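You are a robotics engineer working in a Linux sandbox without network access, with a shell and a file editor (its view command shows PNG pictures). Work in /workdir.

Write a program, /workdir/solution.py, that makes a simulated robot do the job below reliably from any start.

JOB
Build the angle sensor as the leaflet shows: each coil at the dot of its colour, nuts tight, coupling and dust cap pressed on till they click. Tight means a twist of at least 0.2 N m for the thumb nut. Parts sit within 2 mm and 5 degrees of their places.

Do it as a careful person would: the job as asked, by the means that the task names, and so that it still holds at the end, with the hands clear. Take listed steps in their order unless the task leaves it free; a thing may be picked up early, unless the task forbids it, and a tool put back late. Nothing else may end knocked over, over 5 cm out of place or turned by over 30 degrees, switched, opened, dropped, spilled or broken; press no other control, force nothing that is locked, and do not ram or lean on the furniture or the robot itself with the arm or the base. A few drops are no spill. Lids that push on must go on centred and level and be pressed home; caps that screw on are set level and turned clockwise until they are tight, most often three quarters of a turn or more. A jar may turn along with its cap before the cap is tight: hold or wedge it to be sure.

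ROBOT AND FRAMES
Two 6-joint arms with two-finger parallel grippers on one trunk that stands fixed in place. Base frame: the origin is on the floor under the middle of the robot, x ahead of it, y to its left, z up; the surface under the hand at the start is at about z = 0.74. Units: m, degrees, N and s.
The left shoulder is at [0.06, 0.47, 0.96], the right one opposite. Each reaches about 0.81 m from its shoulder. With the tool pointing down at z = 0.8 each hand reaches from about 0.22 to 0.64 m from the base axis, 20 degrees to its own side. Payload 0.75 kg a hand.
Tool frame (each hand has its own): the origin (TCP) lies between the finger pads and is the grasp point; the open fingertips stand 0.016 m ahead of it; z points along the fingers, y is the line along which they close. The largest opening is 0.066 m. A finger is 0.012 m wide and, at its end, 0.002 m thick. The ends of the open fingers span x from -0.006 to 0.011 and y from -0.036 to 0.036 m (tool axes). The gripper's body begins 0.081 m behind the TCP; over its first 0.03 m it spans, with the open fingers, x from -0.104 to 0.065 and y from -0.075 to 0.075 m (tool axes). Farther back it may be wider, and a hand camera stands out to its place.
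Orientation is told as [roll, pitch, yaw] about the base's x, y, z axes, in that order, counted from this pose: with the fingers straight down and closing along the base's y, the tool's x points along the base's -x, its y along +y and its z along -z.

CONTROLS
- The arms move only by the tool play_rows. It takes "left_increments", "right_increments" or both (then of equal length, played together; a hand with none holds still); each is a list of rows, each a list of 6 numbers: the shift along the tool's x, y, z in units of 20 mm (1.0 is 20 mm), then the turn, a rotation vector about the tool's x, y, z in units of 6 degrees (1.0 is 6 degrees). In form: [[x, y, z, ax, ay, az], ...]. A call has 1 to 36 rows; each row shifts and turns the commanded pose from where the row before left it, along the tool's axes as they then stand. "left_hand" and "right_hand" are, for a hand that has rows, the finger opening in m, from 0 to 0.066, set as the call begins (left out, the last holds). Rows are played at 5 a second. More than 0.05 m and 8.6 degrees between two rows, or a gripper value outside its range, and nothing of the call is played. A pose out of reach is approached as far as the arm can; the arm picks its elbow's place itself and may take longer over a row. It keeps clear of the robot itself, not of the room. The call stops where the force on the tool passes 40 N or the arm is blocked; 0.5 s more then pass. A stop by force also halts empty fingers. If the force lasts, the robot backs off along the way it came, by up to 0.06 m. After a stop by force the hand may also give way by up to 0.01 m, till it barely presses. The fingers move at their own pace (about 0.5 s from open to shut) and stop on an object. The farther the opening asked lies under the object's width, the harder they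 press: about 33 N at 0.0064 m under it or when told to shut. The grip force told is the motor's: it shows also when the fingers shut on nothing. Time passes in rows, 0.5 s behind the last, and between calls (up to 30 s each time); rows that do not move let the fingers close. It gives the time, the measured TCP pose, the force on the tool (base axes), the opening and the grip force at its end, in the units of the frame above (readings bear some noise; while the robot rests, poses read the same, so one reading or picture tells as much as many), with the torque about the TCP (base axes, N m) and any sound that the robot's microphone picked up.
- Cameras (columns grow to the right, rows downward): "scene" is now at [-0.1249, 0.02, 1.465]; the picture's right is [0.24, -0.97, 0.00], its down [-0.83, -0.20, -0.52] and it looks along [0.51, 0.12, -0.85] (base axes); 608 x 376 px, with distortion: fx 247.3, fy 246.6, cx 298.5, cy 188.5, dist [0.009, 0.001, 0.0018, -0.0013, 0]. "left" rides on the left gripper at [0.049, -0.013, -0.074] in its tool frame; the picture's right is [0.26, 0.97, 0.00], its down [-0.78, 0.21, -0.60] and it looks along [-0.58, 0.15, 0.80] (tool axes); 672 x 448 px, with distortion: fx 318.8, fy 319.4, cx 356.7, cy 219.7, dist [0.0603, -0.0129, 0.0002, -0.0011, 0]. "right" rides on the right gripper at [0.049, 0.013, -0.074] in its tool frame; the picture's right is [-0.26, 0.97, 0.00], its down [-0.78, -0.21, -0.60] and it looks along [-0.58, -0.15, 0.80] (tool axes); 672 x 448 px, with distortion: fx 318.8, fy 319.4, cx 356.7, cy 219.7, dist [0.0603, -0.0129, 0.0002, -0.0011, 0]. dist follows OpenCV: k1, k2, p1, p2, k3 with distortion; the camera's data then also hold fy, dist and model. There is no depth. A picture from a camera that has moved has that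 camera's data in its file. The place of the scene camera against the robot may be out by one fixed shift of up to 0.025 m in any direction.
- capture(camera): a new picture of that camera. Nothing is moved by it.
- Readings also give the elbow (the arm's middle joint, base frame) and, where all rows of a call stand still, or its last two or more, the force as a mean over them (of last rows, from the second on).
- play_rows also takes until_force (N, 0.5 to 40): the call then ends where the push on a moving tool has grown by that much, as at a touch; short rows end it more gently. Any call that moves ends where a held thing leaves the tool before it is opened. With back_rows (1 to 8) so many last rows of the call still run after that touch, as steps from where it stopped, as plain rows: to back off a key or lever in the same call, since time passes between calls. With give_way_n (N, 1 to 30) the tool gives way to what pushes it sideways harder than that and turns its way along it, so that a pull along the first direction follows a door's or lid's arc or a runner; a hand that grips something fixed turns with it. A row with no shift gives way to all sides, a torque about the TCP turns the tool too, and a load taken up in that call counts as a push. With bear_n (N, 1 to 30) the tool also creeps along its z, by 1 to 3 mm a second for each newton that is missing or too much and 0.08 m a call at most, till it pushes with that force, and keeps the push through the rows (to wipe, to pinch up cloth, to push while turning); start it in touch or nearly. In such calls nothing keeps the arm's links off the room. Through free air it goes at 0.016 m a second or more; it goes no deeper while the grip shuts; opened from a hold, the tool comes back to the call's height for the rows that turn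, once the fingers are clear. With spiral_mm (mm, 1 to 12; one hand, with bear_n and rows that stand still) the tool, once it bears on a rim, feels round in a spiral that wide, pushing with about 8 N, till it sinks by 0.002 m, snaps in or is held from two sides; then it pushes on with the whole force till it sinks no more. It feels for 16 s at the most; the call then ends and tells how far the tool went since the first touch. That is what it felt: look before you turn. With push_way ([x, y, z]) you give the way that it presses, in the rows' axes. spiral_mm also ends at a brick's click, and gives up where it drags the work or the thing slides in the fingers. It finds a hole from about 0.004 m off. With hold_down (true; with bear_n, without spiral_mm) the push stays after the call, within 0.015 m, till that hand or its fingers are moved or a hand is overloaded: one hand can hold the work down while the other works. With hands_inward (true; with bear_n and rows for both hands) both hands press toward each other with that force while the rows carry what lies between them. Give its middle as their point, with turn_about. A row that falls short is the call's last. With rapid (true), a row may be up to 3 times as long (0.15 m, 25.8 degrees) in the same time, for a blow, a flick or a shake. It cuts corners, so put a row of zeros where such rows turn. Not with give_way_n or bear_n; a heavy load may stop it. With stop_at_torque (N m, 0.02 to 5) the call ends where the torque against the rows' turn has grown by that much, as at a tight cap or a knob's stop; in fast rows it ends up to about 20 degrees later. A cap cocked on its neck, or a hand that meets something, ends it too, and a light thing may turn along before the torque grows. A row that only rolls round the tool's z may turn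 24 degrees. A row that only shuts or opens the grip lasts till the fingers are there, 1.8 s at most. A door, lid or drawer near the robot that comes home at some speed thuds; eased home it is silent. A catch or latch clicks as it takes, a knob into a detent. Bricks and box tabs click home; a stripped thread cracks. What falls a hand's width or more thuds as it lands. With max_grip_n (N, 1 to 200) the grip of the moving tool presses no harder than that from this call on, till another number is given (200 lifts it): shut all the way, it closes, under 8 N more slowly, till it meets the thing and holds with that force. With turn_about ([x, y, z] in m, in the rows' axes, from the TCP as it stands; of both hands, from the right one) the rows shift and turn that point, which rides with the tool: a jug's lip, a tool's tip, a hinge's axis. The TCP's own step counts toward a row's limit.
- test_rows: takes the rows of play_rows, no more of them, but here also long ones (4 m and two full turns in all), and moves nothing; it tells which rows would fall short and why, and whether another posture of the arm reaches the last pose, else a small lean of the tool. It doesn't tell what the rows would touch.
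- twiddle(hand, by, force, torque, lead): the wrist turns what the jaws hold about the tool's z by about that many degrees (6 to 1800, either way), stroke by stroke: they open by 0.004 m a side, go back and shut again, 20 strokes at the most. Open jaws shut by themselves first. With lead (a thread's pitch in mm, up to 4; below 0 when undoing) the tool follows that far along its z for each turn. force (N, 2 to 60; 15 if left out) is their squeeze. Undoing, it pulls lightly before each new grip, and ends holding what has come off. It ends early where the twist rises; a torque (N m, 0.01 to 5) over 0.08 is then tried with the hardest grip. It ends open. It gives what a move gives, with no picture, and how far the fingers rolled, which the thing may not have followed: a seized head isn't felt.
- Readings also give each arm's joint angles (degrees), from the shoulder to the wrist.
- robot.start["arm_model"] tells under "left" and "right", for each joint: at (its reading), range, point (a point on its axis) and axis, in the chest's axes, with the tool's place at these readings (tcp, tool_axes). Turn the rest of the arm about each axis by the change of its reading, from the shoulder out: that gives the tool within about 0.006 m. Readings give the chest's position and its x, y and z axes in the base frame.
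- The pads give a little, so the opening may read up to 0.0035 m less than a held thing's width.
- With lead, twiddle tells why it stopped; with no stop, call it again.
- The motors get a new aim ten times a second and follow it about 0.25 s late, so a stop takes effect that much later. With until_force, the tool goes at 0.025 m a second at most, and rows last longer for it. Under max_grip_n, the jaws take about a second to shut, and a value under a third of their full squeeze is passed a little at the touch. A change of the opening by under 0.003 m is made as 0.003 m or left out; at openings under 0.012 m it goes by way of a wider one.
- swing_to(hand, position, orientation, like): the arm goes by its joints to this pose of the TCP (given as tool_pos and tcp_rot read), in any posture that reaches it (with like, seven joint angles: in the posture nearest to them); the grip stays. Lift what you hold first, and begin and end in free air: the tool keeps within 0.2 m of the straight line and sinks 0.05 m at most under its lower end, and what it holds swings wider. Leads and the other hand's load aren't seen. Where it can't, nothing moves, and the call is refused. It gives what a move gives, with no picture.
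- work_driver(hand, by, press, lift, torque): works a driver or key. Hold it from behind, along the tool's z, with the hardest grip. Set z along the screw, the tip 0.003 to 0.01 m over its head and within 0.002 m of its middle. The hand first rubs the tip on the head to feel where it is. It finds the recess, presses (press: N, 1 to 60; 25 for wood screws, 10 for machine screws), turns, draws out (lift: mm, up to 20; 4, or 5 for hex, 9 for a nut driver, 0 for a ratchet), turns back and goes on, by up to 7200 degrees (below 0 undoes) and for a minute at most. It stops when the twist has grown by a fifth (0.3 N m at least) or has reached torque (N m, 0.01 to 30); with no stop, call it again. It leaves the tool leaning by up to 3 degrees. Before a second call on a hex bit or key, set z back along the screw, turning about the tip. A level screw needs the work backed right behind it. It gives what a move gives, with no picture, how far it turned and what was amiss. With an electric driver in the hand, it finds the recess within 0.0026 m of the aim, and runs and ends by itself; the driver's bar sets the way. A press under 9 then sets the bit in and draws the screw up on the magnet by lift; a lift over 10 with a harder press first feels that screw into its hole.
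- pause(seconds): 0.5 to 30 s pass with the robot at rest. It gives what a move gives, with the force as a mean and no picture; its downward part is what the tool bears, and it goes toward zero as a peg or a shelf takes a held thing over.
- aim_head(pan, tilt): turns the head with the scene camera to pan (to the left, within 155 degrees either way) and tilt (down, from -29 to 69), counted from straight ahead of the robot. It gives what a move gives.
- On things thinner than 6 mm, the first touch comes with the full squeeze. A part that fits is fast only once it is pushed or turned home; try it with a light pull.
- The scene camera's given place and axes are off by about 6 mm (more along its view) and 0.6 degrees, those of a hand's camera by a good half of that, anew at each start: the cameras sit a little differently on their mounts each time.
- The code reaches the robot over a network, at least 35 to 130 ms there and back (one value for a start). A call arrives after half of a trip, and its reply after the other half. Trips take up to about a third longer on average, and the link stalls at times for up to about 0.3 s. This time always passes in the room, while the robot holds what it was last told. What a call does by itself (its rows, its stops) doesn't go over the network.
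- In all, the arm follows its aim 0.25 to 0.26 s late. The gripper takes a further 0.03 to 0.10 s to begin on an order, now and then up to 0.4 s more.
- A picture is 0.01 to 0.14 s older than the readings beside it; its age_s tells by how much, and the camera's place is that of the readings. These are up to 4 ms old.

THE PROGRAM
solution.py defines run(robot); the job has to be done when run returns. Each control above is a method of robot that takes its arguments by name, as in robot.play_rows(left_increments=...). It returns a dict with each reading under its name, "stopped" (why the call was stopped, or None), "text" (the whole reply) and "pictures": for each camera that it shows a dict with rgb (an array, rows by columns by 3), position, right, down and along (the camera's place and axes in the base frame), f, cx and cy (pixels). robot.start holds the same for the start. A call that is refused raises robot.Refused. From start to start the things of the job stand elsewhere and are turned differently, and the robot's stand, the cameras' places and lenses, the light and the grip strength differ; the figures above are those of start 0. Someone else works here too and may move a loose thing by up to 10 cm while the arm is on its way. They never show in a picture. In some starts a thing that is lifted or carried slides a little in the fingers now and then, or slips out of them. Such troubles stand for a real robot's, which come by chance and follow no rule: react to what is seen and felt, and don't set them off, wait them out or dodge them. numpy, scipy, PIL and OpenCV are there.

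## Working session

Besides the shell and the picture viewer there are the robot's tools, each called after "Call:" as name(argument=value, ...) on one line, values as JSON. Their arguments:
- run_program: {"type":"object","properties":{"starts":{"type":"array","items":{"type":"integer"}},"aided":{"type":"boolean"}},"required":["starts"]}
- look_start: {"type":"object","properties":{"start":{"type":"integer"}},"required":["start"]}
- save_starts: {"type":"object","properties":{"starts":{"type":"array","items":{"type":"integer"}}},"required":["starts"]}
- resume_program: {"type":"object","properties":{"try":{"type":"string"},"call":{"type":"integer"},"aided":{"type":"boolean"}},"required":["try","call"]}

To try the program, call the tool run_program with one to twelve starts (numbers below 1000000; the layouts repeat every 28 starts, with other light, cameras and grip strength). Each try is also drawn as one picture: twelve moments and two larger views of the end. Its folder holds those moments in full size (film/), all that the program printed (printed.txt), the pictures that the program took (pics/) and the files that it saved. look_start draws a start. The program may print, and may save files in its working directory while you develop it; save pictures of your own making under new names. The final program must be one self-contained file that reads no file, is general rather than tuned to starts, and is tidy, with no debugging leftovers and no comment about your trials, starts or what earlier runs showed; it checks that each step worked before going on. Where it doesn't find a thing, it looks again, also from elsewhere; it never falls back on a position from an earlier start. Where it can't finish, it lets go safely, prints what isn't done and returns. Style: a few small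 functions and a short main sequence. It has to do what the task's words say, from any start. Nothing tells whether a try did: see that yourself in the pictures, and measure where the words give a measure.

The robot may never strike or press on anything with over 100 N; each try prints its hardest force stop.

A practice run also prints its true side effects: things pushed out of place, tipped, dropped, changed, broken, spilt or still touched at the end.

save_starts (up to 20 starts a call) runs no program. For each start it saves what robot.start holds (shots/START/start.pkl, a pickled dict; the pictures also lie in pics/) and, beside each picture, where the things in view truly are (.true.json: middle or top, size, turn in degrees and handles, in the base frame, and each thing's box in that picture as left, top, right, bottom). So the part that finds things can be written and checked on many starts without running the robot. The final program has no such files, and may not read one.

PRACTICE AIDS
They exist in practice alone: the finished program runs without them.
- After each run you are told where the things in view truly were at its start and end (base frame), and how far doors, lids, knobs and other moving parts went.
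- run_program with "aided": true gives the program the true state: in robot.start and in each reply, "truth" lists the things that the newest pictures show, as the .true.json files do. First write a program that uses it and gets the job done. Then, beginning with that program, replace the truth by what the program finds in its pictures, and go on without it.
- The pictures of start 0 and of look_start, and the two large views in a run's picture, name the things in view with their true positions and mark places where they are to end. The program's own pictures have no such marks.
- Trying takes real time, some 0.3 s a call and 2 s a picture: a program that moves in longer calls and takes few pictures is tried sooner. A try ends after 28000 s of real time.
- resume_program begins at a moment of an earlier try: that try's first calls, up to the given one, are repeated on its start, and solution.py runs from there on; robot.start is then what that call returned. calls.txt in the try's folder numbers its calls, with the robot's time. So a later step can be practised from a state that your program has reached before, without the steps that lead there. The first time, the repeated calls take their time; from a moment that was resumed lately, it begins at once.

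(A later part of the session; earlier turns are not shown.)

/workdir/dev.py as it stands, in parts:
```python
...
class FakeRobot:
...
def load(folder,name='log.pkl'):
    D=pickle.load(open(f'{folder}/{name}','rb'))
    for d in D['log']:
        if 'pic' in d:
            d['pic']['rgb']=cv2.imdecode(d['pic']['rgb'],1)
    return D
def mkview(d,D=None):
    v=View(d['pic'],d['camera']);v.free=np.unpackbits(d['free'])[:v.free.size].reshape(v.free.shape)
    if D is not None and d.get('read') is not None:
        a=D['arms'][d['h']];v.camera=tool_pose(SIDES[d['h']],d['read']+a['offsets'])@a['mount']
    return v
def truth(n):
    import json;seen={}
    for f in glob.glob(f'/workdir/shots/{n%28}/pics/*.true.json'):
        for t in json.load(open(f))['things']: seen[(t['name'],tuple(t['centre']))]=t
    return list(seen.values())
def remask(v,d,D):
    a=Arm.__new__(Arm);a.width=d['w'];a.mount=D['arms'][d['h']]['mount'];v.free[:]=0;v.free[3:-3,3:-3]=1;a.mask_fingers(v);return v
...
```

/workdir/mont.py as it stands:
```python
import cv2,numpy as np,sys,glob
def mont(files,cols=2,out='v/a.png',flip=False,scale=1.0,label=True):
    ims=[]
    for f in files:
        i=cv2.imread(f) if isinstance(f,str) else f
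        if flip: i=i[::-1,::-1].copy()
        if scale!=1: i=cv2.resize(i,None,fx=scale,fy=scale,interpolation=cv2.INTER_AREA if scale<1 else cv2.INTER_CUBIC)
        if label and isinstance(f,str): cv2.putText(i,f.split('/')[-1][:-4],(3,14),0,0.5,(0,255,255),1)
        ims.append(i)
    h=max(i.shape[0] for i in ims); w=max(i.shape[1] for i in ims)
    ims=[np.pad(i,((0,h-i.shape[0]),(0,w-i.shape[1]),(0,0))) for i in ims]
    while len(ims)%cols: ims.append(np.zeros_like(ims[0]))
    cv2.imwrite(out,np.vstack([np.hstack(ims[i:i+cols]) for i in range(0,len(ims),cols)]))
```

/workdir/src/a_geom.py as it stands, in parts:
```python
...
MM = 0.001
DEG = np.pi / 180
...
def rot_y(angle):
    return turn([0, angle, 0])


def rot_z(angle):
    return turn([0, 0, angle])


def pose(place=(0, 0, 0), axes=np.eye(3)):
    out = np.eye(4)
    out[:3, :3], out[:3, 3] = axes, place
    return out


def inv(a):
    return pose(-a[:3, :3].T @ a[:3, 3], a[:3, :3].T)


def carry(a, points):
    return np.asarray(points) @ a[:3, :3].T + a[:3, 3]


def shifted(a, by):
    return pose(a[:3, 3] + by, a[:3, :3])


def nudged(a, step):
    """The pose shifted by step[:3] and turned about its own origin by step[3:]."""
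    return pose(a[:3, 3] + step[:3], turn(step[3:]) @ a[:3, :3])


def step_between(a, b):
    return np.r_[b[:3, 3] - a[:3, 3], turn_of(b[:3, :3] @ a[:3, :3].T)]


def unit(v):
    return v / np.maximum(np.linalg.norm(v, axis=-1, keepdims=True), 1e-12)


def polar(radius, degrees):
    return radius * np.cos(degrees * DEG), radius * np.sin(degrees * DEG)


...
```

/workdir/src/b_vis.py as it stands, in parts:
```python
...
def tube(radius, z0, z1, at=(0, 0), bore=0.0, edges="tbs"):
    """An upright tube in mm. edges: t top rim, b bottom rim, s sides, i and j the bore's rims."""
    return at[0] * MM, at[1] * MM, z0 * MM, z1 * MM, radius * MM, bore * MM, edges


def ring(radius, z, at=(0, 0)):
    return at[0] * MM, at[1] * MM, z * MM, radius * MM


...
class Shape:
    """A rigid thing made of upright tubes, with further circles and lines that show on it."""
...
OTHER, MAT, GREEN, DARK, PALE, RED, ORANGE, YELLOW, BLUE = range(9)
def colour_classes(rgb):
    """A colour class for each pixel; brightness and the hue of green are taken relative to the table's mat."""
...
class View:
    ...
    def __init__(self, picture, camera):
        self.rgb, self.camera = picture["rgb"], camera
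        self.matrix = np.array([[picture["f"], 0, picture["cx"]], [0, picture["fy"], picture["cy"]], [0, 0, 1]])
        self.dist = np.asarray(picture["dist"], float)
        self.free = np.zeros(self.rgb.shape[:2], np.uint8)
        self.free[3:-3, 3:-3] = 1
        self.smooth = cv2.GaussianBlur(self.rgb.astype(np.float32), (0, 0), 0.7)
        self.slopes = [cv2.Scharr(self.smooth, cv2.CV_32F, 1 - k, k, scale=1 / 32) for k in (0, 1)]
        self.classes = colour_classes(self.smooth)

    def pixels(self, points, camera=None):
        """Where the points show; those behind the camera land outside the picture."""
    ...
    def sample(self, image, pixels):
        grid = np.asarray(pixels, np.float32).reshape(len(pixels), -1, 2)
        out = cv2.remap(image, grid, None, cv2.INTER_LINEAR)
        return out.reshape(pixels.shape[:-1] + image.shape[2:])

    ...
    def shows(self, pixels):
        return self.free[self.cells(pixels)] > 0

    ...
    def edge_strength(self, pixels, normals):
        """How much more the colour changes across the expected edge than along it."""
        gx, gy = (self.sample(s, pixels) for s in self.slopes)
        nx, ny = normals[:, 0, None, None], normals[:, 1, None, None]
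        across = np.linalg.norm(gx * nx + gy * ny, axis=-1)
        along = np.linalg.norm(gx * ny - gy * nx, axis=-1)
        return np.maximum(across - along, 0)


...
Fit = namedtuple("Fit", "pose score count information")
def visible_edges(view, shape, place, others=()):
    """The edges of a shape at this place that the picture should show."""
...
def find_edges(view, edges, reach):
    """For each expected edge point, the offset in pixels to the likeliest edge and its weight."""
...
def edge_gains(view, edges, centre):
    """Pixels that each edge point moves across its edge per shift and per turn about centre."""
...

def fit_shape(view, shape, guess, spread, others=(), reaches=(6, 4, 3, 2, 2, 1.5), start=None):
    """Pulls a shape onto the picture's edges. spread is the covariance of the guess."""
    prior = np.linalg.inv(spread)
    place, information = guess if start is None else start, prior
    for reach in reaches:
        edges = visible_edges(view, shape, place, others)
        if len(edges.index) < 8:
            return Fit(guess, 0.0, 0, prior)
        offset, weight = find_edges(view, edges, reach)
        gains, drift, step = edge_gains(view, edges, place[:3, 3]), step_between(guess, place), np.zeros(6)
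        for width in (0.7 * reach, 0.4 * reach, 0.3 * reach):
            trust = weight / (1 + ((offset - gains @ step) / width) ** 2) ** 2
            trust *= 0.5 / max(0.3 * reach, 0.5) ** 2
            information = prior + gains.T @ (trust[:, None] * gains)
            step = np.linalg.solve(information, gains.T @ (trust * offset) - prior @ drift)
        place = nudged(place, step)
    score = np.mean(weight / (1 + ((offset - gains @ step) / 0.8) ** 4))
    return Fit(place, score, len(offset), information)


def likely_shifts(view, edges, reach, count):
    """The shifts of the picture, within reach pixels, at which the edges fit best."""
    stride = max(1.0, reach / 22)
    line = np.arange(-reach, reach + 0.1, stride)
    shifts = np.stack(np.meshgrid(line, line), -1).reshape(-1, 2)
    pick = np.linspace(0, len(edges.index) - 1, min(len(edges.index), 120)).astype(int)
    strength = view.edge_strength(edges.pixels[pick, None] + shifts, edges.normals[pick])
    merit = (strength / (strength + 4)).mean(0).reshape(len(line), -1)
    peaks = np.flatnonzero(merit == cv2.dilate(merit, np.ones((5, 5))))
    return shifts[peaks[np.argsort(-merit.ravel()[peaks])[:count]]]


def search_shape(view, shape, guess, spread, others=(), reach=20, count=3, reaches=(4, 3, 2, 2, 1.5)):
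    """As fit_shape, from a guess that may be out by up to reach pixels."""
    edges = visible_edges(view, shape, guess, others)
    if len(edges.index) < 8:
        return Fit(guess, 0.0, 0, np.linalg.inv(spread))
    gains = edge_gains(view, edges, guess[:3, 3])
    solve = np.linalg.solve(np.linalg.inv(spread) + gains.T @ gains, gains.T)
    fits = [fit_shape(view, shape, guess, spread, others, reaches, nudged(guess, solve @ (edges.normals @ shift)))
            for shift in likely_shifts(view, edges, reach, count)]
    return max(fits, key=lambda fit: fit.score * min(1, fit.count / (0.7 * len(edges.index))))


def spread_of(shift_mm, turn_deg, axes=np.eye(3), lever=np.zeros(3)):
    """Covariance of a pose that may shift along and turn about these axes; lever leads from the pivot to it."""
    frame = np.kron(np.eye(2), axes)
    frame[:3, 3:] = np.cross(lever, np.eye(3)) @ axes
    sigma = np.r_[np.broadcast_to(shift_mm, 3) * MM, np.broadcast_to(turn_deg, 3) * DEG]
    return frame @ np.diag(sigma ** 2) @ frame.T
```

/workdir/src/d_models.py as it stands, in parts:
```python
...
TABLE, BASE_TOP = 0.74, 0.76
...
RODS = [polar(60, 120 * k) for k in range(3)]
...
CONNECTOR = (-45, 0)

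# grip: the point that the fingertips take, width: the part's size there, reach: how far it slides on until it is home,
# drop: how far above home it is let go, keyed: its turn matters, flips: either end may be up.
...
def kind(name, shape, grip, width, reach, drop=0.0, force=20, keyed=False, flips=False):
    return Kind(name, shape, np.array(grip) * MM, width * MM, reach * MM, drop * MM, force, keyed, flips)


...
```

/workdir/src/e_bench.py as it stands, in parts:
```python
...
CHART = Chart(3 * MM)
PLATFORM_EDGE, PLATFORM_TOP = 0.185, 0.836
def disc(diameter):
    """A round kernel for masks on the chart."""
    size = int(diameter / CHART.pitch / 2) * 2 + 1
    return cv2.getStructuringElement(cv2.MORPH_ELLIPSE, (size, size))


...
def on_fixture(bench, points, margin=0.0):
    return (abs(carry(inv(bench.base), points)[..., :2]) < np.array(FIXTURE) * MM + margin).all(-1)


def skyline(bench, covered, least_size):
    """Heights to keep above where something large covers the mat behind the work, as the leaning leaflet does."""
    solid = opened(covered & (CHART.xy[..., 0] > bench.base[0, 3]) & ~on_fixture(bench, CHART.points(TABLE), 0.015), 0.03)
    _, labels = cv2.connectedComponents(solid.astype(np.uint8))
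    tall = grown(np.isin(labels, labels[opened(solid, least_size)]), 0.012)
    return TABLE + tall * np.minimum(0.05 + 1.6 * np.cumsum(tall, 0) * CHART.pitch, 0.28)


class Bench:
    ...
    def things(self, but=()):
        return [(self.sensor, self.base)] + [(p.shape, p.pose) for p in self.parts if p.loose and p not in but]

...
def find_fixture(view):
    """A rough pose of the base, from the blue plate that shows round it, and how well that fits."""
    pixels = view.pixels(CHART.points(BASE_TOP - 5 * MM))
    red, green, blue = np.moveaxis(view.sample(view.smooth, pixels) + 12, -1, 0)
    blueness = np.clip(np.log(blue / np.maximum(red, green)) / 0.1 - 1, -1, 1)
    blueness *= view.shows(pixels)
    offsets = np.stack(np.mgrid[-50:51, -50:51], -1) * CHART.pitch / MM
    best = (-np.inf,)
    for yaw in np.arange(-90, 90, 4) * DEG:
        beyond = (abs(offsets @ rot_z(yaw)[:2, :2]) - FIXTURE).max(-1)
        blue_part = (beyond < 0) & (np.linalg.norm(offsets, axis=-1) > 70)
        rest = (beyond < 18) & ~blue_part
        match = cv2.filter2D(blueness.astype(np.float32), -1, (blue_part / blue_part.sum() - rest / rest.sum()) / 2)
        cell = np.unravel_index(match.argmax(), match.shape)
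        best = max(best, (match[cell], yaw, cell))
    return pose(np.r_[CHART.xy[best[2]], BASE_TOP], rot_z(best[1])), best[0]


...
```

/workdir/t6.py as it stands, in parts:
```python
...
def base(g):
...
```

Call:
run_program(starts=[29,30,32,37,38,41,42,45,47,51,54,55], aided=true)

```text
start 29: the program ran to its end; ended at 198 s after 89 calls; force stops 0; side effects: none; picture: runs/035_start29/film.png
truly, at the start (base frame, m): coil middle [0.369, 0.243, 0.759], turned -94.0 degrees; coil middle [0.464, 0.355, 0.753], turned 166.0 degrees; coil middle [0.313, 0.199, 0.759], turned -102.0 degrees; coil middle [0.474, 0.163, 0.753], turned 158.0 degrees; coil middle [0.312, 0.278, 0.759], turned 95.0 degrees; coil middle [0.296, 0.423, 0.753], turned 149.0 degrees; ball bearing middle [0.224, 0.002, 0.745], turned 36.0 degrees; ball bearing middle [0.456, -0.387, 0.745], turned 57.0 degrees; magnet shaft middle [0.437, 0.312, 0.759], turned 94.0 degrees; spacer middle [0.397, 0.156, 0.759], turned 80.0 degrees; spacer middle [0.545, 0.126, 0.759], turned 67.0 degrees; spacer middle [0.629, 0.275, 0.759], turned 45.0 degrees; round circuit board middle [0.325, -0.333, 0.763], turned -150.0 degrees; end plate middle [0.517, -0.258, 0.751], turned -91.0 degrees; thumb nut middle [0.295, 0.107, 0.747], turned -100.0 degrees; thumb nut middle [0.292, 0.004, 0.747], turned -148.0 degrees
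truly, at the end (base frame, m): coil middle [0.369, 0.243, 0.759], turned -94.0 degrees; coil middle [0.464, 0.355, 0.753], turned 166.0 degrees; coil middle [0.313, 0.199, 0.759], turned -102.0 degrees; coil middle [0.474, 0.163, 0.753], turned 158.0 degrees; coil middle [0.312, 0.278, 0.759], turned 95.0 degrees; coil middle [0.296, 0.423, 0.753], turned 149.0 degrees; ball bearing middle [0.224, 0.002, 0.745], turned 36.0 degrees; ball bearing middle [0.456, -0.387, 0.745], turned 57.0 degrees; magnet shaft middle [0.437, 0.312, 0.759], turned 94.0 degrees; spacer middle [0.397, 0.156, 0.759], turned 80.0 degrees; spacer middle [0.545, 0.126, 0.759], turned 67.0 degrees; spacer middle [0.629, 0.275, 0.759], turned 45.0 degrees; round circuit board middle [0.325, -0.333, 0.763], turned -150.0 degrees; end plate middle [0.517, -0.258, 0.751], turned -91.0 degrees; thumb nut middle [0.295, 0.107, 0.747], turned -100.0 degrees; thumb nut middle [0.292, 0.004, 0.747], turned -148.0 degrees
[0.7  0.72 0.76] [ 0.424  -0.0023] -0.11
CK 89 198.4

start 30: the program ran to its end; ended at 202 s after 94 calls; force stops 0; side effects: none; picture: runs/035_start30/film.png
truly, at the start (base frame, m): coil middle [0.45, 0.333, 0.752], turned -90.0 degrees; coil middle [0.496, 0.448, 0.753], turned -54.0 degrees; coil middle [0.34, 0.238, 0.759], turned -90.0 degrees; coil middle [0.377, 0.244, 0.759], turned -71.0 degrees; coil middle [0.314, 0.31, 0.759], turned 28.0 degrees; coil middle [0.493, 0.399, 0.753], turned -61.0 degrees; ball bearing middle [0.604, 0.064, 0.745], turned 75.0 degrees; ball bearing middle [0.6, -0.012, 0.745], turned 75.0 degrees; magnet shaft middle [0.721, 0.37, 0.779], turned 130.0 degrees; spacer middle [0.58, 0.374, 0.759],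 turned -53.0 degrees; spacer middle [0.58, -0.128, 0.759], turned 119.0 degrees; spacer middle [0.518, -0.095, 0.759], turned -29.0 degrees; round circuit board middle [0.332, -0.315, 0.76], turned 32.0 degrees; end plate middle [0.55, -0.262, 0.751], turned -169.0 degrees; thumb nut middle [0.344, 0.107, 0.747], turned -111.0 degrees; thumb nut middle [0.34, 0.028, 0.747], turned 175.0 degrees
truly, at the end (base frame, m): coil middle [0.45, 0.333, 0.752], turned -90.0 degrees; coil middle [0.496, 0.448, 0.753], turned -54.0 degrees; coil middle [0.34, 0.238, 0.759], turned -90.0 degrees; coil middle [0.377, 0.244, 0.759], turned -71.0 degrees; coil middle [0.314, 0.31, 0.759], turned 28.0 degrees; coil middle [0.493, 0.399, 0.753], turned -61.0 degrees; ball bearing middle [0.604, 0.064, 0.745], turned 75.0 degrees; ball bearing middle [0.6, -0.012, 0.745], turned 75.0 degrees; magnet shaft middle [0.721, 0.37, 0.779], turned 130.0 degrees; spacer middle [0.58, 0.374, 0.759], turned -53.0 degrees; spacer middle [0.58, -0.128, 0.759], turned 119.0 degrees; spacer middle [0.518, -0.095, 0.759], turned -29.0 degrees; round circuit board middle [0.332, -0.315, 0.76], turned 32.0 degrees; end plate middle [0.55, -0.262, 0.751], turned -169.0 degrees; thumb nut middle [0.344, 0.107, 0.747], turned -111.0 degrees; thumb nut middle [0.34, 0.028, 0.747], turned 175.0 degrees
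[0.74 0.77 0.78] [0.4708 0.0447] -0.51
CK 94 202.4

start 32: the simulator could not run this start; take another

start 37: the program ran to its end; ended at 195 s after 91 calls; force stops 0; side effects: none; picture: runs/035_start37/film.png
truly, at the start (base frame, m): coil middle [0.304, 0.316, 0.759], turned 101.0 degrees; coil middle [0.267, 0.437, 0.753], turned 168.0 degrees; coil middle [0.261, 0.227, 0.759], turned 70.0 degrees; coil middle [0.31, 0.193, 0.756], turned -41.0 degrees; coil middle [0.256, 0.28, 0.759], turned -5.0 degrees; coil middle [0.41, 0.394, 0.753], turned 173.0 degrees; ball bearing middle [0.531, 0.391, 0.745], turned -99.0 degrees; ball bearing middle [0.249, -0.006, 0.745], turned 76.0 degrees; magnet shaft middle [0.356, 0.229, 0.759], turned 166.0 degrees; spacer middle [0.425, 0.257, 0.759], turned 69.0 degrees; spacer middle [0.424, 0.432, 0.759], turned -111.0 degrees; spacer middle [0.314, 0.422, 0.759], turned -83.0 degrees; round circuit board middle [0.239, -0.219, 0.763], turned -163.0 degrees; end plate middle [0.44, -0.274, 0.751], turned -4.0 degrees; thumb nut middle [0.248, 0.166, 0.747], turned -124.0 degrees; thumb nut middle [0.233, 0.057, 0.747], turned -6.0 degrees
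truly, at the end (base frame, m): coil middle [0.304, 0.316, 0.759], turned 101.0 degrees; coil middle [0.267, 0.437, 0.753], turned 168.0 degrees; coil middle [0.261, 0.227, 0.759], turned 70.0 degrees; coil middle [0.31, 0.193, 0.756], turned -41.0 degrees; coil middle [0.256, 0.28, 0.759], turned -5.0 degrees; coil middle [0.41, 0.394, 0.753], turned 173.0 degrees; ball bearing middle [0.531, 0.391, 0.745], turned -99.0 degrees; ball bearing middle [0.249, -0.006, 0.745], turned 76.0 degrees; magnet shaft middle [0.356, 0.229, 0.759], turned 166.0 degrees; spacer middle [0.425, 0.257, 0.759], turned 69.0 degrees; spacer middle [0.424, 0.432, 0.759], turned -111.0 degrees; spacer middle [0.314, 0.422, 0.759], turned -83.0 degrees; round circuit board middle [0.239, -0.219, 0.763], turned -163.0 degrees; end plate middle [0.44, -0.274, 0.751], turned -4.0 degrees; thumb nut middle [0.248, 0.166, 0.747], turned -124.0 degrees; thumb nut middle [0.203, 0.108, 0.747], turned 16.0 degrees
[0.33 0.71 0.76] [0.3761 0.0471] 0.07
CK 91 194.5

start 38: the simulator could not run this start; take another

start 41: the simulator could not run this start; take another

start 42: the program ran to its end; ended at 187 s after 92 calls; force stops 0; side effects: none; picture: runs/035_start42/film.png
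truly, at the start (base frame, m): coil middle [0.485, 0.348, 0.756], turned 24.0 degrees; coil middle [0.496, 0.475, 0.753], turned -171.0 degrees; coil middle [0.428, 0.349, 0.759], turned 1.0 degrees; coil middle [0.518, 0.299, 0.753], turned -63.0 degrees; coil middle [0.429, 0.394, 0.759], turned -138.0 degrees; coil middle [0.498, 0.417, 0.752], turned -99.0 degrees; ball bearing middle [0.344, 0.334, 0.745], turned -147.0 degrees; ball bearing middle [0.604, -0.075, 0.745], turned -96.0 degrees; magnet shaft middle [0.708, 0.268, 0.779], turned -80.0 degrees; spacer middle [0.646, 0.203, 0.759], turned 143.0 degrees; spacer middle [0.566, 0.442, 0.759], turned -82.0 degrees; spacer middle [0.397, 0.226, 0.759], turned 24.0 degrees; round circuit board middle [0.377, -0.154, 0.762], turned 60.0 degrees; end plate middle [0.631, -0.283, 0.751], turned 34.0 degrees; thumb nut middle [0.366, 0.161, 0.747], turned 23.0 degrees; thumb nut middle [0.333, 0.052, 0.747], turned -85.0 degrees
truly, at the end (base frame, m): coil middle [0.485, 0.348, 0.756], turned 24.0 degrees; coil middle [0.496, 0.475, 0.753], turned -171.0 degrees; coil middle [0.428, 0.349, 0.759], turned 1.0 degrees; coil middle [0.518, 0.299, 0.753], turned -63.0 degrees; coil middle [0.429, 0.394, 0.759], turned -138.0 degrees; coil middle [0.498, 0.417, 0.752], turned -99.0 degrees; ball bearing middle [0.344, 0.334, 0.745], turned -147.0 degrees; ball bearing middle [0.604, -0.075, 0.745], turned -96.0 degrees; magnet shaft middle [0.708, 0.268, 0.779], turned -80.0 degrees; spacer middle [0.646, 0.203, 0.759], turned 143.0 degrees; spacer middle [0.566, 0.442, 0.759], turned -82.0 degrees; spacer middle [0.397, 0.226, 0.759], turned 24.0 degrees; round circuit board middle [0.377, -0.154, 0.762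], turned 60.0 degrees; end plate middle [0.631, -0.283, 0.751], turned 34.0 degrees; thumb nut middle [0.366, 0.161, 0.747], turned 23.0 degrees; thumb nut middle [0.333, 0.052, 0.747], turned -85.0 degrees
[0.75 0.76 0.76] [0.5226 0.0962] -0.48
CK 92 187.3

start 45: the program did not end by itself; ended at 154 s after 90 calls; force stops 0; side effects: none; picture: runs/035_start45/film.png
truly, at the start (base frame, m): coil middle [0.395, 0.325, 0.752], turned 84.0 degrees; coil middle [0.329, 0.29, 0.759], turned -167.0 degrees; coil middle [0.253, 0.238, 0.756], turned 107.0 degrees; coil middle [0.287, 0.169, 0.753], turned -170.0 degrees; coil middle [0.223, 0.349, 0.753], turned 14.0 degrees; coil middle [0.302, 0.424, 0.753], turned 65.0 degrees; ball bearing middle [0.437, 0.218, 0.745], turned 99.0 degrees; ball bearing middle [0.549, -0.051, 0.745], turned -133.0 degrees; magnet shaft middle [0.469, 0.421, 0.779], turned -5.0 degrees; spacer middle [0.581, 0.197, 0.759], turned 179.0 degrees; spacer middle [0.561, 0.053, 0.759], turned -9.0 degrees; spacer middle [0.598, 0.411, 0.759], turned -148.0 degrees; round circuit board middle [0.322, -0.241, 0.763], turned 138.0 degrees; end plate middle [0.53, -0.269, 0.751], turned 106.0 degrees; thumb nut middle [0.239, 0.166, 0.747], turned -149.0 degrees; thumb nut middle [0.278, 0.095, 0.747], turned 64.0 degrees
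truly, at the end (base frame, m): coil middle [0.395, 0.325, 0.752], turned 84.0 degrees; coil middle [0.329, 0.29, 0.759], turned -167.0 degrees; coil middle [0.253, 0.238, 0.756], turned 107.0 degrees; coil middle [0.287, 0.169, 0.753], turned -170.0 degrees; coil middle [0.223, 0.349, 0.753], turned 14.0 degrees; coil middle [0.302, 0.424, 0.753], turned 65.0 degrees; ball bearing middle [0.437, 0.218, 0.745], turned 99.0 degrees; ball bearing middle [0.549, -0.051, 0.745], turned -133.0 degrees; magnet shaft middle [0.469, 0.421, 0.779], turned -5.0 degrees; spacer middle [0.581, 0.197, 0.759], turned 179.0 degrees; spacer middle [0.561, 0.053, 0.759], turned -9.0 degrees; spacer middle [0.598, 0.411, 0.759], turned -148.0 degrees; round circuit board middle [0.322, -0.241, 0.763], turned 138.0 degrees; end plate middle [0.53, -0.269, 0.751], turned 106.0 degrees; thumb nut middle [0.239, 0.166, 0.747], turned -149.0 degrees; thumb nut middle [0.278, 0.095, 0.747], turned 64.0 degrees
[0.74 0.76 0.77] [0.424  0.0523] 0.11

start 47: the simulator could not run this start; take another

start 51: the program ran to its end; ended at 185 s after 88 calls; force stops 0; side effects: none; picture: runs/035_start51/film.png
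truly, at the start (base frame, m): coil middle [0.499, 0.324, 0.752], turned 85.0 degrees; coil middle [0.443, 0.487, 0.753], turned -151.0 degrees; coil middle [0.354, 0.184, 0.753], turned 54.0 degrees; coil middle [0.43, 0.254, 0.759], turned 165.0 degrees; coil middle [0.366, 0.236, 0.759], turned 169.0 degrees; coil middle [0.403, 0.338, 0.759], turned 144.0 degrees; ball bearing middle [0.532, 0.374, 0.745], turned -35.0 degrees; ball bearing middle [0.342, -0.128, 0.745], turned 175.0 degrees; magnet shaft middle [0.451, 0.185, 0.779], turned 52.0 degrees; spacer middle [0.669, 0.303, 0.746], turned 93.0 degrees; spacer middle [0.66, 0.089, 0.759], turned -48.0 degrees; spacer middle [0.543, 0.196, 0.759], turned -16.0 degrees; round circuit board middle [0.39, -0.286, 0.763], turned 110.0 degrees; end plate middle [0.685, -0.29, 0.751], turned -37.0 degrees; thumb nut middle [0.337, 0.089, 0.747], turned -82.0 degrees; thumb nut middle [0.329, -0.045, 0.747], turned -28.0 degrees
truly, at the end (base frame, m): coil middle [0.499, 0.324, 0.752], turned 85.0 degrees; coil middle [0.443, 0.487, 0.753], turned -151.0 degrees; coil middle [0.354, 0.184, 0.753], turned 54.0 degrees; coil middle [0.43, 0.254, 0.759], turned 165.0 degrees; coil middle [0.366, 0.236, 0.759], turned 169.0 degrees; coil middle [0.403, 0.338, 0.759], turned 144.0 degrees; ball bearing middle [0.532, 0.374, 0.745], turned -35.0 degrees; ball bearing middle [0.342, -0.128, 0.745], turned 175.0 degrees; magnet shaft middle [0.451, 0.185, 0.779], turned 52.0 degrees; spacer middle [0.669, 0.303, 0.746], turned 93.0 degrees; spacer middle [0.66, 0.089, 0.759], turned -48.0 degrees; spacer middle [0.543, 0.196, 0.759], turned -16.0 degrees; round circuit board middle [0.39, -0.286, 0.763], turned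 110.0 degrees; end plate middle [0.685, -0.29, 0.751], turned -37.0 degrees; thumb nut middle [0.337, 0.089, 0.747], turned -82.0 degrees; thumb nut middle [0.329, -0.045, 0.747], turned -28.0 degrees
[0.75 0.75 0.77] [0.5254 0.0474] 0.07
CK 88 185.1

start 54: the program ran to its end; ended at 188 s after 91 calls; force stops 0; side effects: none; picture: runs/035_start54/film.png
truly, at the start (base frame, m): coil middle [0.393, 0.43, 0.759], turned 97.0 degrees; coil middle [0.44, 0.524, 0.753], turned -130.0 degrees; coil middle [0.357, 0.303, 0.756], turned 54.0 degrees; coil middle [0.433, 0.297, 0.756], turned -22.0 degrees; coil middle [0.346, 0.416, 0.753], turned -14.0 degrees; coil middle [0.582, 0.505, 0.753], turned 25.0 degrees; ball bearing middle [0.696, 0.267, 0.745], turned 179.0 degrees; ball bearing middle [0.656, 0.159, 0.745], turned -27.0 degrees; magnet shaft middle [0.486, 0.365, 0.779], turned 51.0 degrees; spacer middle [0.691, 0.384, 0.759], turned 101.0 degrees; spacer middle [0.543, 0.296, 0.759], turned 169.0 degrees; spacer middle [0.645, 0.526, 0.759], turned 44.0 degrees; round circuit board middle [0.434, -0.14, 0.763], turned -175.0 degrees; end plate middle [0.627, -0.081, 0.751], turned -88.0 degrees; thumb nut middle [0.395, 0.201, 0.747], turned -138.0 degrees; thumb nut middle [0.392, 0.151, 0.747], turned -163.0 degrees
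truly, at the end (base frame, m): coil middle [0.393, 0.43, 0.759], turned 97.0 degrees; coil middle [0.44, 0.524, 0.753], turned -130.0 degrees; coil middle [0.357, 0.303, 0.756], turned 54.0 degrees; coil middle [0.433, 0.297, 0.756], turned -22.0 degrees; coil middle [0.346, 0.416, 0.753], turned -14.0 degrees; coil middle [0.582, 0.505, 0.753], turned 25.0 degrees; ball bearing middle [0.696, 0.267, 0.745], turned 179.0 degrees; ball bearing middle [0.656, 0.159, 0.745], turned -27.0 degrees; magnet shaft middle [0.486, 0.365, 0.779], turned 51.0 degrees; spacer middle [0.691, 0.384, 0.759], turned 101.0 degrees; spacer middle [0.543, 0.296, 0.759], turned 169.0 degrees; spacer middle [0.645, 0.526, 0.759], turned 44.0 degrees; round circuit board middle [0.434, -0.14, 0.763], turned -175.0 degrees; end plate middle [0.627, -0.081, 0.751], turned -88.0 degrees; thumb nut middle [0.395, 0.201, 0.747], turned -138.0 degrees; thumb nut middle [0.392, 0.151, 0.747], turned -163.0 degrees
[0.75 0.76 0.76] [0.5222 0.1438] -0.58
CK 91 187.5

start 55: the program ran to its end; ended at 187 s after 92 calls; force stops 0; side effects: none; picture: runs/035_start55/film.png
truly, at the start (base frame, m): coil middle [0.424, 0.245, 0.759], turned -103.0 degrees; coil middle [0.322, 0.369, 0.753], turned -168.0 degrees; coil middle [0.398, 0.163, 0.753], turned -33.0 degrees; coil middle [0.477, 0.193, 0.753], turned -97.0 degrees; coil middle [0.422, 0.335, 0.759], turned -113.0 degrees; coil middle [0.362, 0.426, 0.753], turned -103.0 degrees; ball bearing middle [0.593, 0.407, 0.745], turned -85.0 degrees; ball bearing middle [0.65, 0.102, 0.745], turned 160.0 degrees; magnet shaft middle [0.542, 0.469, 0.779], turned -24.0 degrees; spacer middle [0.566, 0.164,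 0.759], turned 115.0 degrees; spacer middle [0.609, 0.184, 0.759], turned -99.0 degrees; spacer middle [0.505, -0.122, 0.759], turned -37.0 degrees; round circuit board middle [0.389, -0.282, 0.763], turned 42.0 degrees; end plate middle [0.596, -0.331, 0.751], turned 178.0 degrees; thumb nut middle [0.377, 0.072, 0.747], turned 77.0 degrees; thumb nut middle [0.312, 0.115, 0.747], turned -103.0 degrees
truly, at the end (base frame, m): coil middle [0.424, 0.245, 0.759], turned -103.0 degrees; coil middle [0.322, 0.369, 0.753], turned -168.0 degrees; coil middle [0.398, 0.163, 0.753], turned -33.0 degrees; coil middle [0.477, 0.193, 0.753], turned -97.0 degrees; coil middle [0.422, 0.335, 0.759], turned -113.0 degrees; coil middle [0.362, 0.426, 0.753], turned -103.0 degrees; ball bearing middle [0.593, 0.407, 0.745], turned -85.0 degrees; ball bearing middle [0.65, 0.102, 0.745], turned 160.0 degrees; magnet shaft middle [0.542, 0.469, 0.779], turned -24.0 degrees; spacer middle [0.566, 0.164, 0.759], turned 115.0 degrees; spacer middle [0.609, 0.184, 0.759], turned -99.0 degrees; spacer middle [0.505, -0.122, 0.759], turned -37.0 degrees; round circuit board middle [0.389, -0.282, 0.763], turned 42.0 degrees; end plate middle [0.596, -0.331, 0.751], turned 178.0 degrees; thumb nut middle [0.377, 0.072, 0.747], turned 77.0 degrees; thumb nut middle [0.312, 0.115, 0.747], turned -103.0 degrees
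[0.76 0.76 0.76] [0.5241 0.0473] -0.61
CK 92 186.8
```

```bash
cd /workdir && cat runs/035_start45/printed.txt; tail -3 runs/035_start45/calls.txt; ls runs/035_start45 runs/035_start32 2>&1 | head -20; free -m; cat /sys/fs/cgroup/memory.max /sys/fs/cgroup/memory.peak /sys/fs/cgroup/memory.events 2>/dev/null; nproc; df -h /workdir | tail -1; du -sh runs
```

```text
[0.74 0.76 0.77] [0.424  0.0523] 0.11
88 149.7 s capture
89 152.0 s play_rows
90 153.7 s capture
runs/035_start32:
pics
printed.txt
solution.py

runs/035_start45:
calls.txt
film
film.png
pics
printed.txt
solution.py
               total        used        free      shared  buff/cache   available
Mem:            3984         266        3814          13          56        3718
Swap:              0           0           0
2
/dev/vda        252G  3.9G   78G   5% /
2.4G	runs
```

```bash
cd /workdir && python - <<'E'
s=open('src/b_vis.py').read()
s=s.replace('''        self.smooth = cv2.GaussianBlur(self.rgb.astype(np.float32), (0, 0), 0.7)
        self.slopes = [cv2.Scharr(self.smooth, cv2.CV_32F, 1 - k, k, scale=1 / 32) for k in (0, 1)]
        self.classes = colour_classes(self.smooth)
''','''        smooth = cv2.GaussianBlur(self.rgb.astype(np.float32), (0, 0), 0.7)
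        self.slopes = [cv2.Scharr(smooth, cv2.CV_32F, 1 - k, k).astype(np.int16) for k in (0, 1)]
        self.classes = colour_classes(smooth)
''')
s=s.replace("gx, gy = (self.sample(s, pixels) for s in self.slopes)","gx, gy = (self.sample(s, pixels) / np.float32(32) for s in self.slopes)")
s=s.replace("nx, ny = normals[:, 0, None, None], normals[:, 1, None, None]","nx, ny = normals.T[..., None, None].astype(np.float32)")
old=s[s.index("def fit_shape("):s.index("def likely_shifts")]
s=s.replace(old,'''def fit_shape(views, shape, guess, spread, others=(), reaches=(6, 4, 3, 2, 2, 1.5), start=None):
    """Pulls a shape onto the edges in the pictures. spread is the covariance of the guess."""
    prior = np.linalg.inv(spread)
    place, information = guess if start is None else start, prior
    for reach in reaches:
        seen = [(view, visible_edges(view, shape, place, others)) for view in views]
        found = [find_edges(view, edges, reach) + (edge_gains(view, edges, place[:3, 3]),)
                 for view, edges in seen if len(edges.index) >= 8]
        if not found:
            return Fit(guess, 0.0, 0, prior)
        offset, weight, gains = (np.concatenate(column) for column in zip(*found))
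        drift, step = step_between(guess, place), np.zeros(6)
        for width in (0.7 * reach, 0.4 * reach, 0.3 * reach):
            trust = weight / (1 + ((offset - gains @ step) / width) ** 2) ** 2
            trust *= 0.5 / max(0.3 * reach, 0.5) ** 2
            information = prior + gains.T @ (trust[:, None] * gains)
            step = np.linalg.solve(information, gains.T @ (trust * offset) - prior @ drift)
        place = nudged(place, step)
    score = np.mean(weight / (1 + ((offset - gains @ step) / 0.8) ** 4))
    return Fit(place, score, len(offset), information)


''')
s=s.replace("fits = [fit_shape(view, shape, guess,","fits = [fit_shape([view], shape, guess,")
open('src/b_vis.py','w').write(s)
s=open('src/e_bench.py').read()
s=s.replace("np.moveaxis(view.sample(view.smooth, pixels) + 12, -1, 0)","np.moveaxis(view.sample(view.rgb, pixels) + 12.0, -1, 0)")
open('src/e_bench.py','w').write(s)
s=open('src/d_models.py').read()
s=s[:s.index("# grip: the point")]+'''

def dabs(radius, z, colours, at=(0, 0)):
    """Points on a circle (mm) and the colour classes in which they should show."""
    return np.array([np.add(polar(radius, a), at).tolist() + [z] for a in range(0, 360, 30)]) * MM, colours


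class Kind:
    """A sort of part, in mm. The fingertips take it at grip, where it is that wide. Its first dabs mark a patch
    of that radius by which it is spotted. lying is the height of its axis when it lies on its side."""

    def __init__(self, name, count, shape, grip, width, paint, patch, lying=None, keyed=False, flips=False):
        self.name, self.count, self.shape, self.paint, self.keyed, self.flips = name, count, shape, paint, keyed, flips
        self.grip, self.width, self.patch, self.lying = np.array(grip) * MM, width * MM, patch * MM, lying and lying * MM
        self.height = shape.tubes[:, 3].max()


COIL = Shape([tube(12, 0.1, 1.5, bore=5.3, edges="bj"), tube(11, 1.5, 24.5, bore=5.3, edges=""), tube(11.5, 7.1, 19),
              tube(12, 24.5, 25.9, bore=5.3, edges="ti")])
COILS = {colour: Kind(name + " coil", 2, COIL, (0, 0, 18), 24, [dabs(9, 13, [colour])], 12, lying=12, flips=True)
         for name, colour in (("red", RED), ("yellow", YELLOW), ("blue", BLUE))}
BEARING = Kind("bearing", 2, Shape([tube(15.85, 0, 10, bore=6, edges="tbsi")], [ring(13.35, 10), ring(8.4, 10)]),
               (0, 0, 7), 32, [dabs(10.9, 10, [DARK, PALE])], 16, lying=16, flips=True)
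SHAFT = Kind("magnet shaft", 1, Shape([tube(5.75, 0, 12, edges="bs"), tube(18.9, 12, 32), tube(5.8, 32, 68),
                                       tube(3.9, 68, 77.5, edges="s"), tube(3.1, 77.5, 79, edges="t")]),
             (0, 0, 52), 11.6, [dabs(14, 22, [DARK])], 17, lying=19)
SPACER = Kind("spacer", 3, Shape([tube(7.1, 0, 37.9, bore=3.15, edges="tbsij")]), (0, 0, 27), 14,
              [dabs(4, 19, [PALE]), dabs(4.5, 4, [PALE]), dabs(4.5, 34, [PALE])], 7, lying=7, flips=True)
BOARD = Kind("circuit board", 1, Shape([tube(68, 0, 1.9, bore=9.8, edges="ti"), tube(9, 1.9, 15, CONNECTOR), tube(6.8, 15, 26, CONNECTOR)],
                                       [ring(radius, 1.9, at) for at in RODS for radius in (3.25, 6.1)]),
             CONNECTOR + (9,), 18, [dabs(25, 2, [GREEN]), dabs(4, 22, [DARK], CONNECTOR)], 68, keyed=True)
PLATE = Kind("end plate", 1, Shape([tube(70, 8, 12, bore=10, edges="tb"), tube(21, 12, 22, bore=17.1, edges="tbsi"),
                                    tube(21, 12, 15, bore=10.1, edges="i")] + [tube(6.5, 0, 8, at, edges="bs") for at in RODS],
                                   [ring(3.25, 12, at) for at in RODS] + [ring(10.15, 12, CONNECTOR)]),
             (0, 0, 17.5), 42, [dabs(29, 12, [PALE]), dabs(5, 10, [MAT, GREEN, DARK], CONNECTOR)], 70, keyed=True)
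NUT = Kind("thumb nut", 3, Shape([tube(7, 0, 5, bore=3.45, edges="bj"), tube(12.9, 5, 13.4, bore=3.45, edges="bs"),
                                  tube(12.7, 13.4, 14, bore=3.45, edges="ti")]),
           (0, 0, 9.5), 26, [dabs(8, 13, [YELLOW])], 13, lying=13)
CAP = Kind("dust cap", 1, Shape([tube(10.4, 0, 13.7)], [ring(7, 0)]), (0, 0, 8), 21, [dabs(6, 7, [DARK])], 10, lying=10.4)
COUPLING = Kind("coupling", 1, Shape([tube(12.05, 0, 15.5)], [ring(4, 0)]), (0, 0, 9), 24, [dabs(7, 8, [ORANGE])], 12, lying=12)
KINDS = [BOARD, PLATE, SHAFT, *COILS.values(), BEARING, SPACER, NUT, COUPLING, CAP]


class Part:
    def __init__(self, kind, place):
        self.kind, self.shape, self.pose = kind, kind.shape, place

    @property
    def middle(self):
        return carry(self.pose, self.shape.middle)
'''
open('src/d_models.py','w').write(s)
s=open('src/e_bench.py').read()
s=s.replace("for p in self.parts if p.loose and p not in but]","for p in self.parts if p not in but]")
open('src/e_bench.py','w').write(s)
E
cat >> src/f_survey.py <<'E'


# ---------------------------------------------------------------- finding the parts

def colour_shares(views, z):
    """For each colour class, the share of the pictures that show a cell of the chart in it at this height."""
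    points = CHART.points(z)
    votes = np.zeros((BLUE + 1,) + points.shape[:2], np.float32)
    for view in views:
        rays = points - view.camera[:3, 3]
        near = np.nonzero(np.einsum("ijk,ijk->ij", rays, rays) < np.minimum(0.5, 2 * rays[..., 2] ** 2 ) ** 1)
        colours = view.colours(points[near])
        votes[(colours,) + near] += (colours >= 0) * unit(rays[near])[:, 2] ** 2
    return votes / np.maximum(votes.sum(0), 1e-6)


def patches(shares, kind, allowed):
    """Places where a patch of the kind's colour and size stands out from what is round it, the clearest first."""
    span = int((kind.patch + 0.01) / CHART.pitch) + 1
    radius = np.hypot(*np.mgrid[-span:span + 1, -span:span + 1]) * CHART.pitch
    inner, outer = radius < kind.patch, (radius > kind.patch + 0.003) & (radius < kind.patch + 0.01)
    contrast = cv2.filter2D(shares[kind.paint[0][1]].sum(0), -1, inner / inner.sum() - outer / outer.sum())
    peaks = (contrast == cv2.dilate(contrast, disc(2 * kind.patch + 0.006))) & (contrast > 0.22) & allowed
    return CHART.xy[peaks][np.argsort(-contrast[peaks])]


def paint_match(views, kind, places, others=()):
    """For each of a stack of poses, how well the pictures' colours agree with the kind's."""
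    shares = []
    for points, colours in kind.paint:
        world = points @ np.swapaxes(places[:, :3, :3], 1, 2) + places[:, None, :3, 3]
        seen = np.array([view.colours(world) for view in views])
        shares.append((np.isin(seen, colours).sum((0, 2)) + 0.5) / ((seen >= 0).sum((0, 2)) + 1))
    return np.mean(shares, 0)


def resting_poses(kind, xy, floor):
    """The ways in which a part may rest on a surface at this height, with its patch at xy."""
    patch = np.array([0, 0, kind.paint[0][0][0, 2]])
    if kind.keyed:
        return np.array([pose(np.r_[xy, floor + 0.008 * (kind is BOARD)], rot_z(a)) for a in np.arange(0, 360, 5) * DEG])
    ways = [(0, 0, patch[2] + 0.002)] + [(180, 0, kind.height - patch[2])] * (not kind.flips)
    ways += [(19, heading, patch[2] + 0.003) for heading in range(0, 360, 72)]
    ways += [(90, heading, kind.lying) for heading in range(0, 180 if kind.flips else 360, 20)]
    return np.array([pose(np.r_[xy, floor + z], rot_z(heading * DEG) @ rot_y(tilt * DEG)) @ pose(-patch) for tilt, heading, z in ways])


def best_views(views, point, radius, count=3):
    """The pictures that show most of what lies round the point, from near and from above."""
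    rim = point + np.array([polar(radius, a) + (0,) for a in range(0, 360, 45)] + [(0, 0, 0.02)])
    rays = np.array([view.camera[:3, 3] for view in views]) - point
    shown = np.array([view.shows(view.pixels(rim)).mean() for view in views])
    merit = shown ** 3 * rays[:, 2] / (rays ** 2).sum(1)
    return [views[k] for k in np.argsort(-merit)[:count] if merit[k] > 0.35 * merit.max() and shown[k] > 0.5]


def recognise(views, kind, xy, floor, others):
    """The pose in which a part of this kind explains the pictures best near xy, and how well it does."""
    views = best_views(views, np.r_[xy, floor + 0.01], kind.patch + 0.004)
    if not views:
        return 0.0, None
    guesses = resting_poses(kind, xy, floor)
    match = paint_match(views, kind, guesses)
    if kind.keyed:
        guesses = guesses[[cv2.blur(np.tile(match, 3), (1, 3))[len(match):2 * len(match)].argmax()]]
    else:
        guesses = guesses[match > match.max() - 0.3]
    best = 0.0, None
    for guess in guesses:
        spread = spread_of([5, 5, 4], [8, 8, 10], lever=guess[:3, 3] - carry(guess, kind.shape.middle))
        start = search_shape(views[0], kind.shape, guess, spread, others, reach=8, count=1, reaches=(4, 3, 2))
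        if start.score < 0.6 * best[0]:
            continue
        place = fit_shape(views, kind.shape, guess, spread, others, (4, 3, 2, 2), start.pose).pose
        score = np.mean([fit_shape([view], kind.shape, place, spread_of(0.7, 0.5), others, (2, 1.5)).score for view in views])
        score *= min(1.0, paint_match(views, kind, place[None])[0] / 0.6) * (1 - 0.1 * (place[2, 2] < -0.5))
        if score > best[0]:
            best = score, place
        if score > 0.72:
            break
    return best
E
cat >> dev.py <<'E'
def bench_of(folder):
    D=load(folder);n=int(folder.split('start')[1]);b=Bench(FakeRobot(0));b.base=D['base']
    for a in b.arms: a.offsets,a.mount=D['arms'][a.name]['offsets'],D['arms'][a.name]['mount']
    V=[remask(mkview(d,D),d,D) for d in D['log'] if d['tag']=='survey']
    d=[d for d in D['log'] if d['tag']=='scene'][0];head=mkview(d);head.camera=shifted(head.camera,b.base[:3,3]-d['found'][0][:3,3])
    b.relief=np.maximum(PLATFORM_TOP,skyline(b,head.colours(CHART.points(TABLE))!=MAT,.17))
    T={(t['name'],tuple(t['centre'])):t for c in D.get('calls',[]) for t in c['reply'].get('truth',[])}
    return b,V,head,(list(T.values()) or truth(n)),D
SETS=[f'runs/010_start{n}' for n in(0,3,6,15,21,22)]+[f'runs/035_start{n}' for n in(29,30,37,42,51,54,55)]
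NAME={'circuit board':'round circuit board','bearing':'ball bearing','coupling':'shaft coupling'}
def tname(k): return 'coil' if 'coil' in k.name else NAME.get(k.name,k.name)
E
cat > t34.py <<'E'
from dev import *
for f in [SETS[int(a)] for a in sys.argv[1:]]:
    b,V,head,T,D=bench_of(f);t0=time.time();S=colour_shares(V,TABLE+.012);t1=time.time()
    allowed=(b.relief<.84+.0*b.relief)|(b.relief<.84);allowed&=~on_fixture(b,CHART.points(TABLE))&(CHART.xy[...,0]>PLATFORM_EDGE)
    print(f,len(T),round(t1-t0,1))
    for k in KINDS:
        out=[];t0=time.time()
        for xy in patches(S,k,allowed)[:k.count+6]:
            s,P=recognise(V,k,xy,TABLE,[(b.sensor,b.base)])
            if P is None: out.append('-');continue
            m=carry(P,k.shape.middle);c=[t for t in T if t['name']==tname(k) and np.linalg.norm(m-t['centre'])<.012];tilt=np.arccos(abs(P[2,2]) if k.flips else P[2,2])/DEG
            out.append('%.2f'%s+(' [%.1f %.0f/%.0f]'%(np.linalg.norm(m-c[0]['centre'])/MM,tilt,c[0]['tilt']) if c else ''))
        print('  %-13s %.1fs'%(k.name,time.time()-t0),' | '.join(out))
E
python t34.py 8 9
```

```text
runs/035_start37 17 0.1
  circuit board 0.1s 0.72 [5.6 0/0]
  end plate     0.1s 0.72 [5.9 0/0] | 0.03
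  magnet shaft  3.2s 0.44 [5.5 91/90] | 0.18 | 0.16 | 0.17 | 0.10 | 0.14 | 0.21
  red coil      0.1s 0.79 [4.3 1/0] | 0.73 [5.2 17/17]
  yellow coil   1.4s 0.46 | 0.45 | 0.65 | 0.77 [3.7 2/0] | 0.85 [4.8 1/0] | 0.08 | 0.08 | 0.09
  blue coil     1.7s 0.73 [3.7 2/0] | 0.78 [5.2 3/0] | 0.30 | 0.24 | 0.20 | 0.30 | 0.26 | 0.26
  bearing       1.4s 0.90 [4.8 4/0] | 0.94 [7.1 6/0] | 0.32 | 0.20 | 0.34 | 0.29 | 0.26 | 0.20
  spacer        0.7s 0.93 [4.7 1/0] | 0.89 [4.3 1/0] | 0.86 [5.8 1/0] | 0.19 | 0.21 | 0.08 | 0.11 | 0.11 | 0.15
  thumb nut     2.9s 0.69 [6.2 5/0] | 0.74 [5.4 8/0] | 0.59 | 0.78 [6.5 9/0] | 0.50 | 0.12 | 0.15 | 0.14 | 0.14
  coupling      0.0s 0.83
  dust cap      1.6s 0.76 | 0.64 | 0.35 | 0.26 | 0.41 | 0.34 | 0.25
runs/035_start42 16 0.1
  circuit board 0.1s 0.75 [1.3 7/8]
  end plate     0.2s 0.57 [5.6 0/0] | 0.21 | 0.01 | 0.03 | 0.02 | 0.06 | 0.05
  magnet shaft  2.7s 0.13 | 0.18 | 0.31 [8.9 16/0] | 0.57 | 0.15 | 0.19 | 0.29
  red coil      0.1s 0.81 [5.0 1/0] | 0.74 [4.8 19/18]
  yellow coil   1.3s 0.46 | 0.54 | 0.46 | 0.77 [6.8 1/0] | 0.78 [5.4 1/0] | 0.30 | 0.10 | 0.12
  blue coil     1.2s 0.28 | 0.76 [5.4 0/0] | 0.63 [5.7 90/90] | 0.20 | 0.40 | 0.13
  bearing       1.6s 0.87 [5.5 1/0] | 0.90 [4.8 3/0] | 0.26 | 0.28 | 0.34 | 0.25 | 0.24 | 0.28
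  spacer        0.7s 0.94 [4.5 1/0] | 0.95 [6.4 1/0] | 0.96 [4.7 0/0] | 0.41 | 0.33 | 0.41 | 0.49 | 0.33 | 0.48
  thumb nut     2.1s 0.67 | 0.87 [5.5 5/0] | 0.58 [6.2 7/0] | 0.42 | 0.42 | 0.09 | 0.23 | - | 0.66
  coupling      0.5s 0.86 | 0.19
  dust cap      1.3s 0.84 | 0.32 | 0.38 | 0.10 | 0.30 | 0.00 | 0.48
```

```bash
cd /workdir && cat > t35.py <<'E'
from dev import *
for f in [SETS[int(a)] for a in sys.argv[1:]]:
    b,V,head,T,D=bench_of(f);E=[]
    for t in T:
        ks=[k for k in KINDS if tname(k)==t['name'] and k in (SPACER,BEARING,*COILS.values())]
        r=[recognise(V,k,np.array(t['centre'][:2]),TABLE,[(b.sensor,b.base)])+(k,) for k in ks]
        if r:
            s,P,k=max(r,key=lambda x:x[0])
            if s>.6: E.append(np.r_[t['centre'][:2],(carry(P,k.shape.middle)-t['centre'])/MM])
    E=np.array(E);print(f,len(E),'mean',E[:,2:].mean(0),'sd',E[:,2:].std(0),[np.round(a.offsets/DEG,1) for a in b.arms])
E
python t35.py 0 1 2 3 4 5 6 7 8 9 10 11 12
```

```text
runs/010_start0 11 mean [-1.23 -1.09  0.07] sd [0.84 0.69 0.97] [array([ 0.1,  0.1, -0. , -0.2, -0. ,  1.1]), array([-1.2, -0.3,  0.5,  2.7,  0.5,  4.5])]
runs/010_start3 11 mean [ 0.26 -2.72 -0.38] sd [1.07 0.83 0.8 ] [array([ 0.9,  0.1,  0. , -1.4, -0.8,  5.4]), array([ 0.4,  0. ,  0.1, -1.7,  0.6, -0.5])]
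runs/010_start6 9 mean [-4.55  2.86 -0.16] sd [0.85 0.67 1.13] [array([-0.4,  0.1, -0.1, -0.2,  1.8, -2.5]), array([ 0.2, -0.2,  0.1,  1. , -0.9, -2.7])]
runs/010_start15 6 mean [-7.84  1.11 -0.19] sd [0.7  0.44 0.66] [array([-0.4, -0.1,  0.2,  0.5,  2.3,  0.4]), array([ 0.1, -0.1, -0. ,  0.7,  1.1, -0.2])]
runs/010_start21 11 mean [ 0.62  3.99 -0.1 ] sd [2.74 1.63 2.55] [array([-2.1, -0.2,  0.2,  3.1,  0.7,  0.8]), array([-0.3,  0.2, -0.7,  2.9, -2.3, -0.5])]
runs/010_start22 10 mean [ 4.18 -2.57  0.15] sd [1.16 0.62 0.94] [array([ 0.3,  0.1, -0. ,  0.2, -1.6,  0.2]), array([ 0.9,  0.1, -0. , -2.7, -1.1, -0.8])]
runs/035_start29 10 mean [ 4.58 -1.87  0.75] sd [0.7  0.35 1.51] [array([-0.3,  0.2, -0.8,  1.7, -0.6,  2.8]), array([ 0.4,  0.4, -0.5, -1.7, -0.1, -3.3])]
runs/035_start30 8 mean [ 1.85 -5.44  0.67] sd [2.19 2.09 0.93] [array([ 0.7,  0.2, -0.6,  0.3, -1.2,  2.3]), array([ 0.1,  0.4, -0.5, -2. ,  1.7,  2.9])]
runs/035_start37 11 mean [ 4.1  -1.85  0.68] sd [1.11 0.83 1.45] [array([-3.1, -0.7,  0.2,  7.9, -1.2,  0.7]), array([-0.2,  0.5, -0.5, -0.8, -0.5,  1.9])]
runs/035_start42 11 mean [ 2.32 -4.42  0.98] sd [1.01 0.42 1.59] [array([-1.1,  0. , -0.3,  3.9, -0.6, -0.9]), array([-2.3, -0.4,  0.7,  4.8,  0.7, -2.9])]
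runs/035_start51 7 mean [ 6.06 -2.14  0.58] sd [1.28 0.43 1.19] [array([-0. ,  0.3, -0.5,  0.9, -1.4, -0.9]), array([-0.1,  0.3, -0.2, -0.5, -0.9, -0.7])]
runs/035_start54 5 mean [ 6.83 -7.73  0.19] sd [2.24 1.34 0.37] [array([ 1.3,  0.5, -0.9, -1.2, -1.4,  0.2]), array([ 0.9,  0.3, -0.4, -3.7,  0.6, -0. ])]
runs/035_start55 10 mean [ 5.68 -2.53  1.48] sd [1.63 1.07 0.97] [array([ 1. ,  0.3, -0.4, -1.5, -2.2, -0.9]), array([-1.6, -0.1, -0.1,  3.2,  0.5,  5.2])]
```

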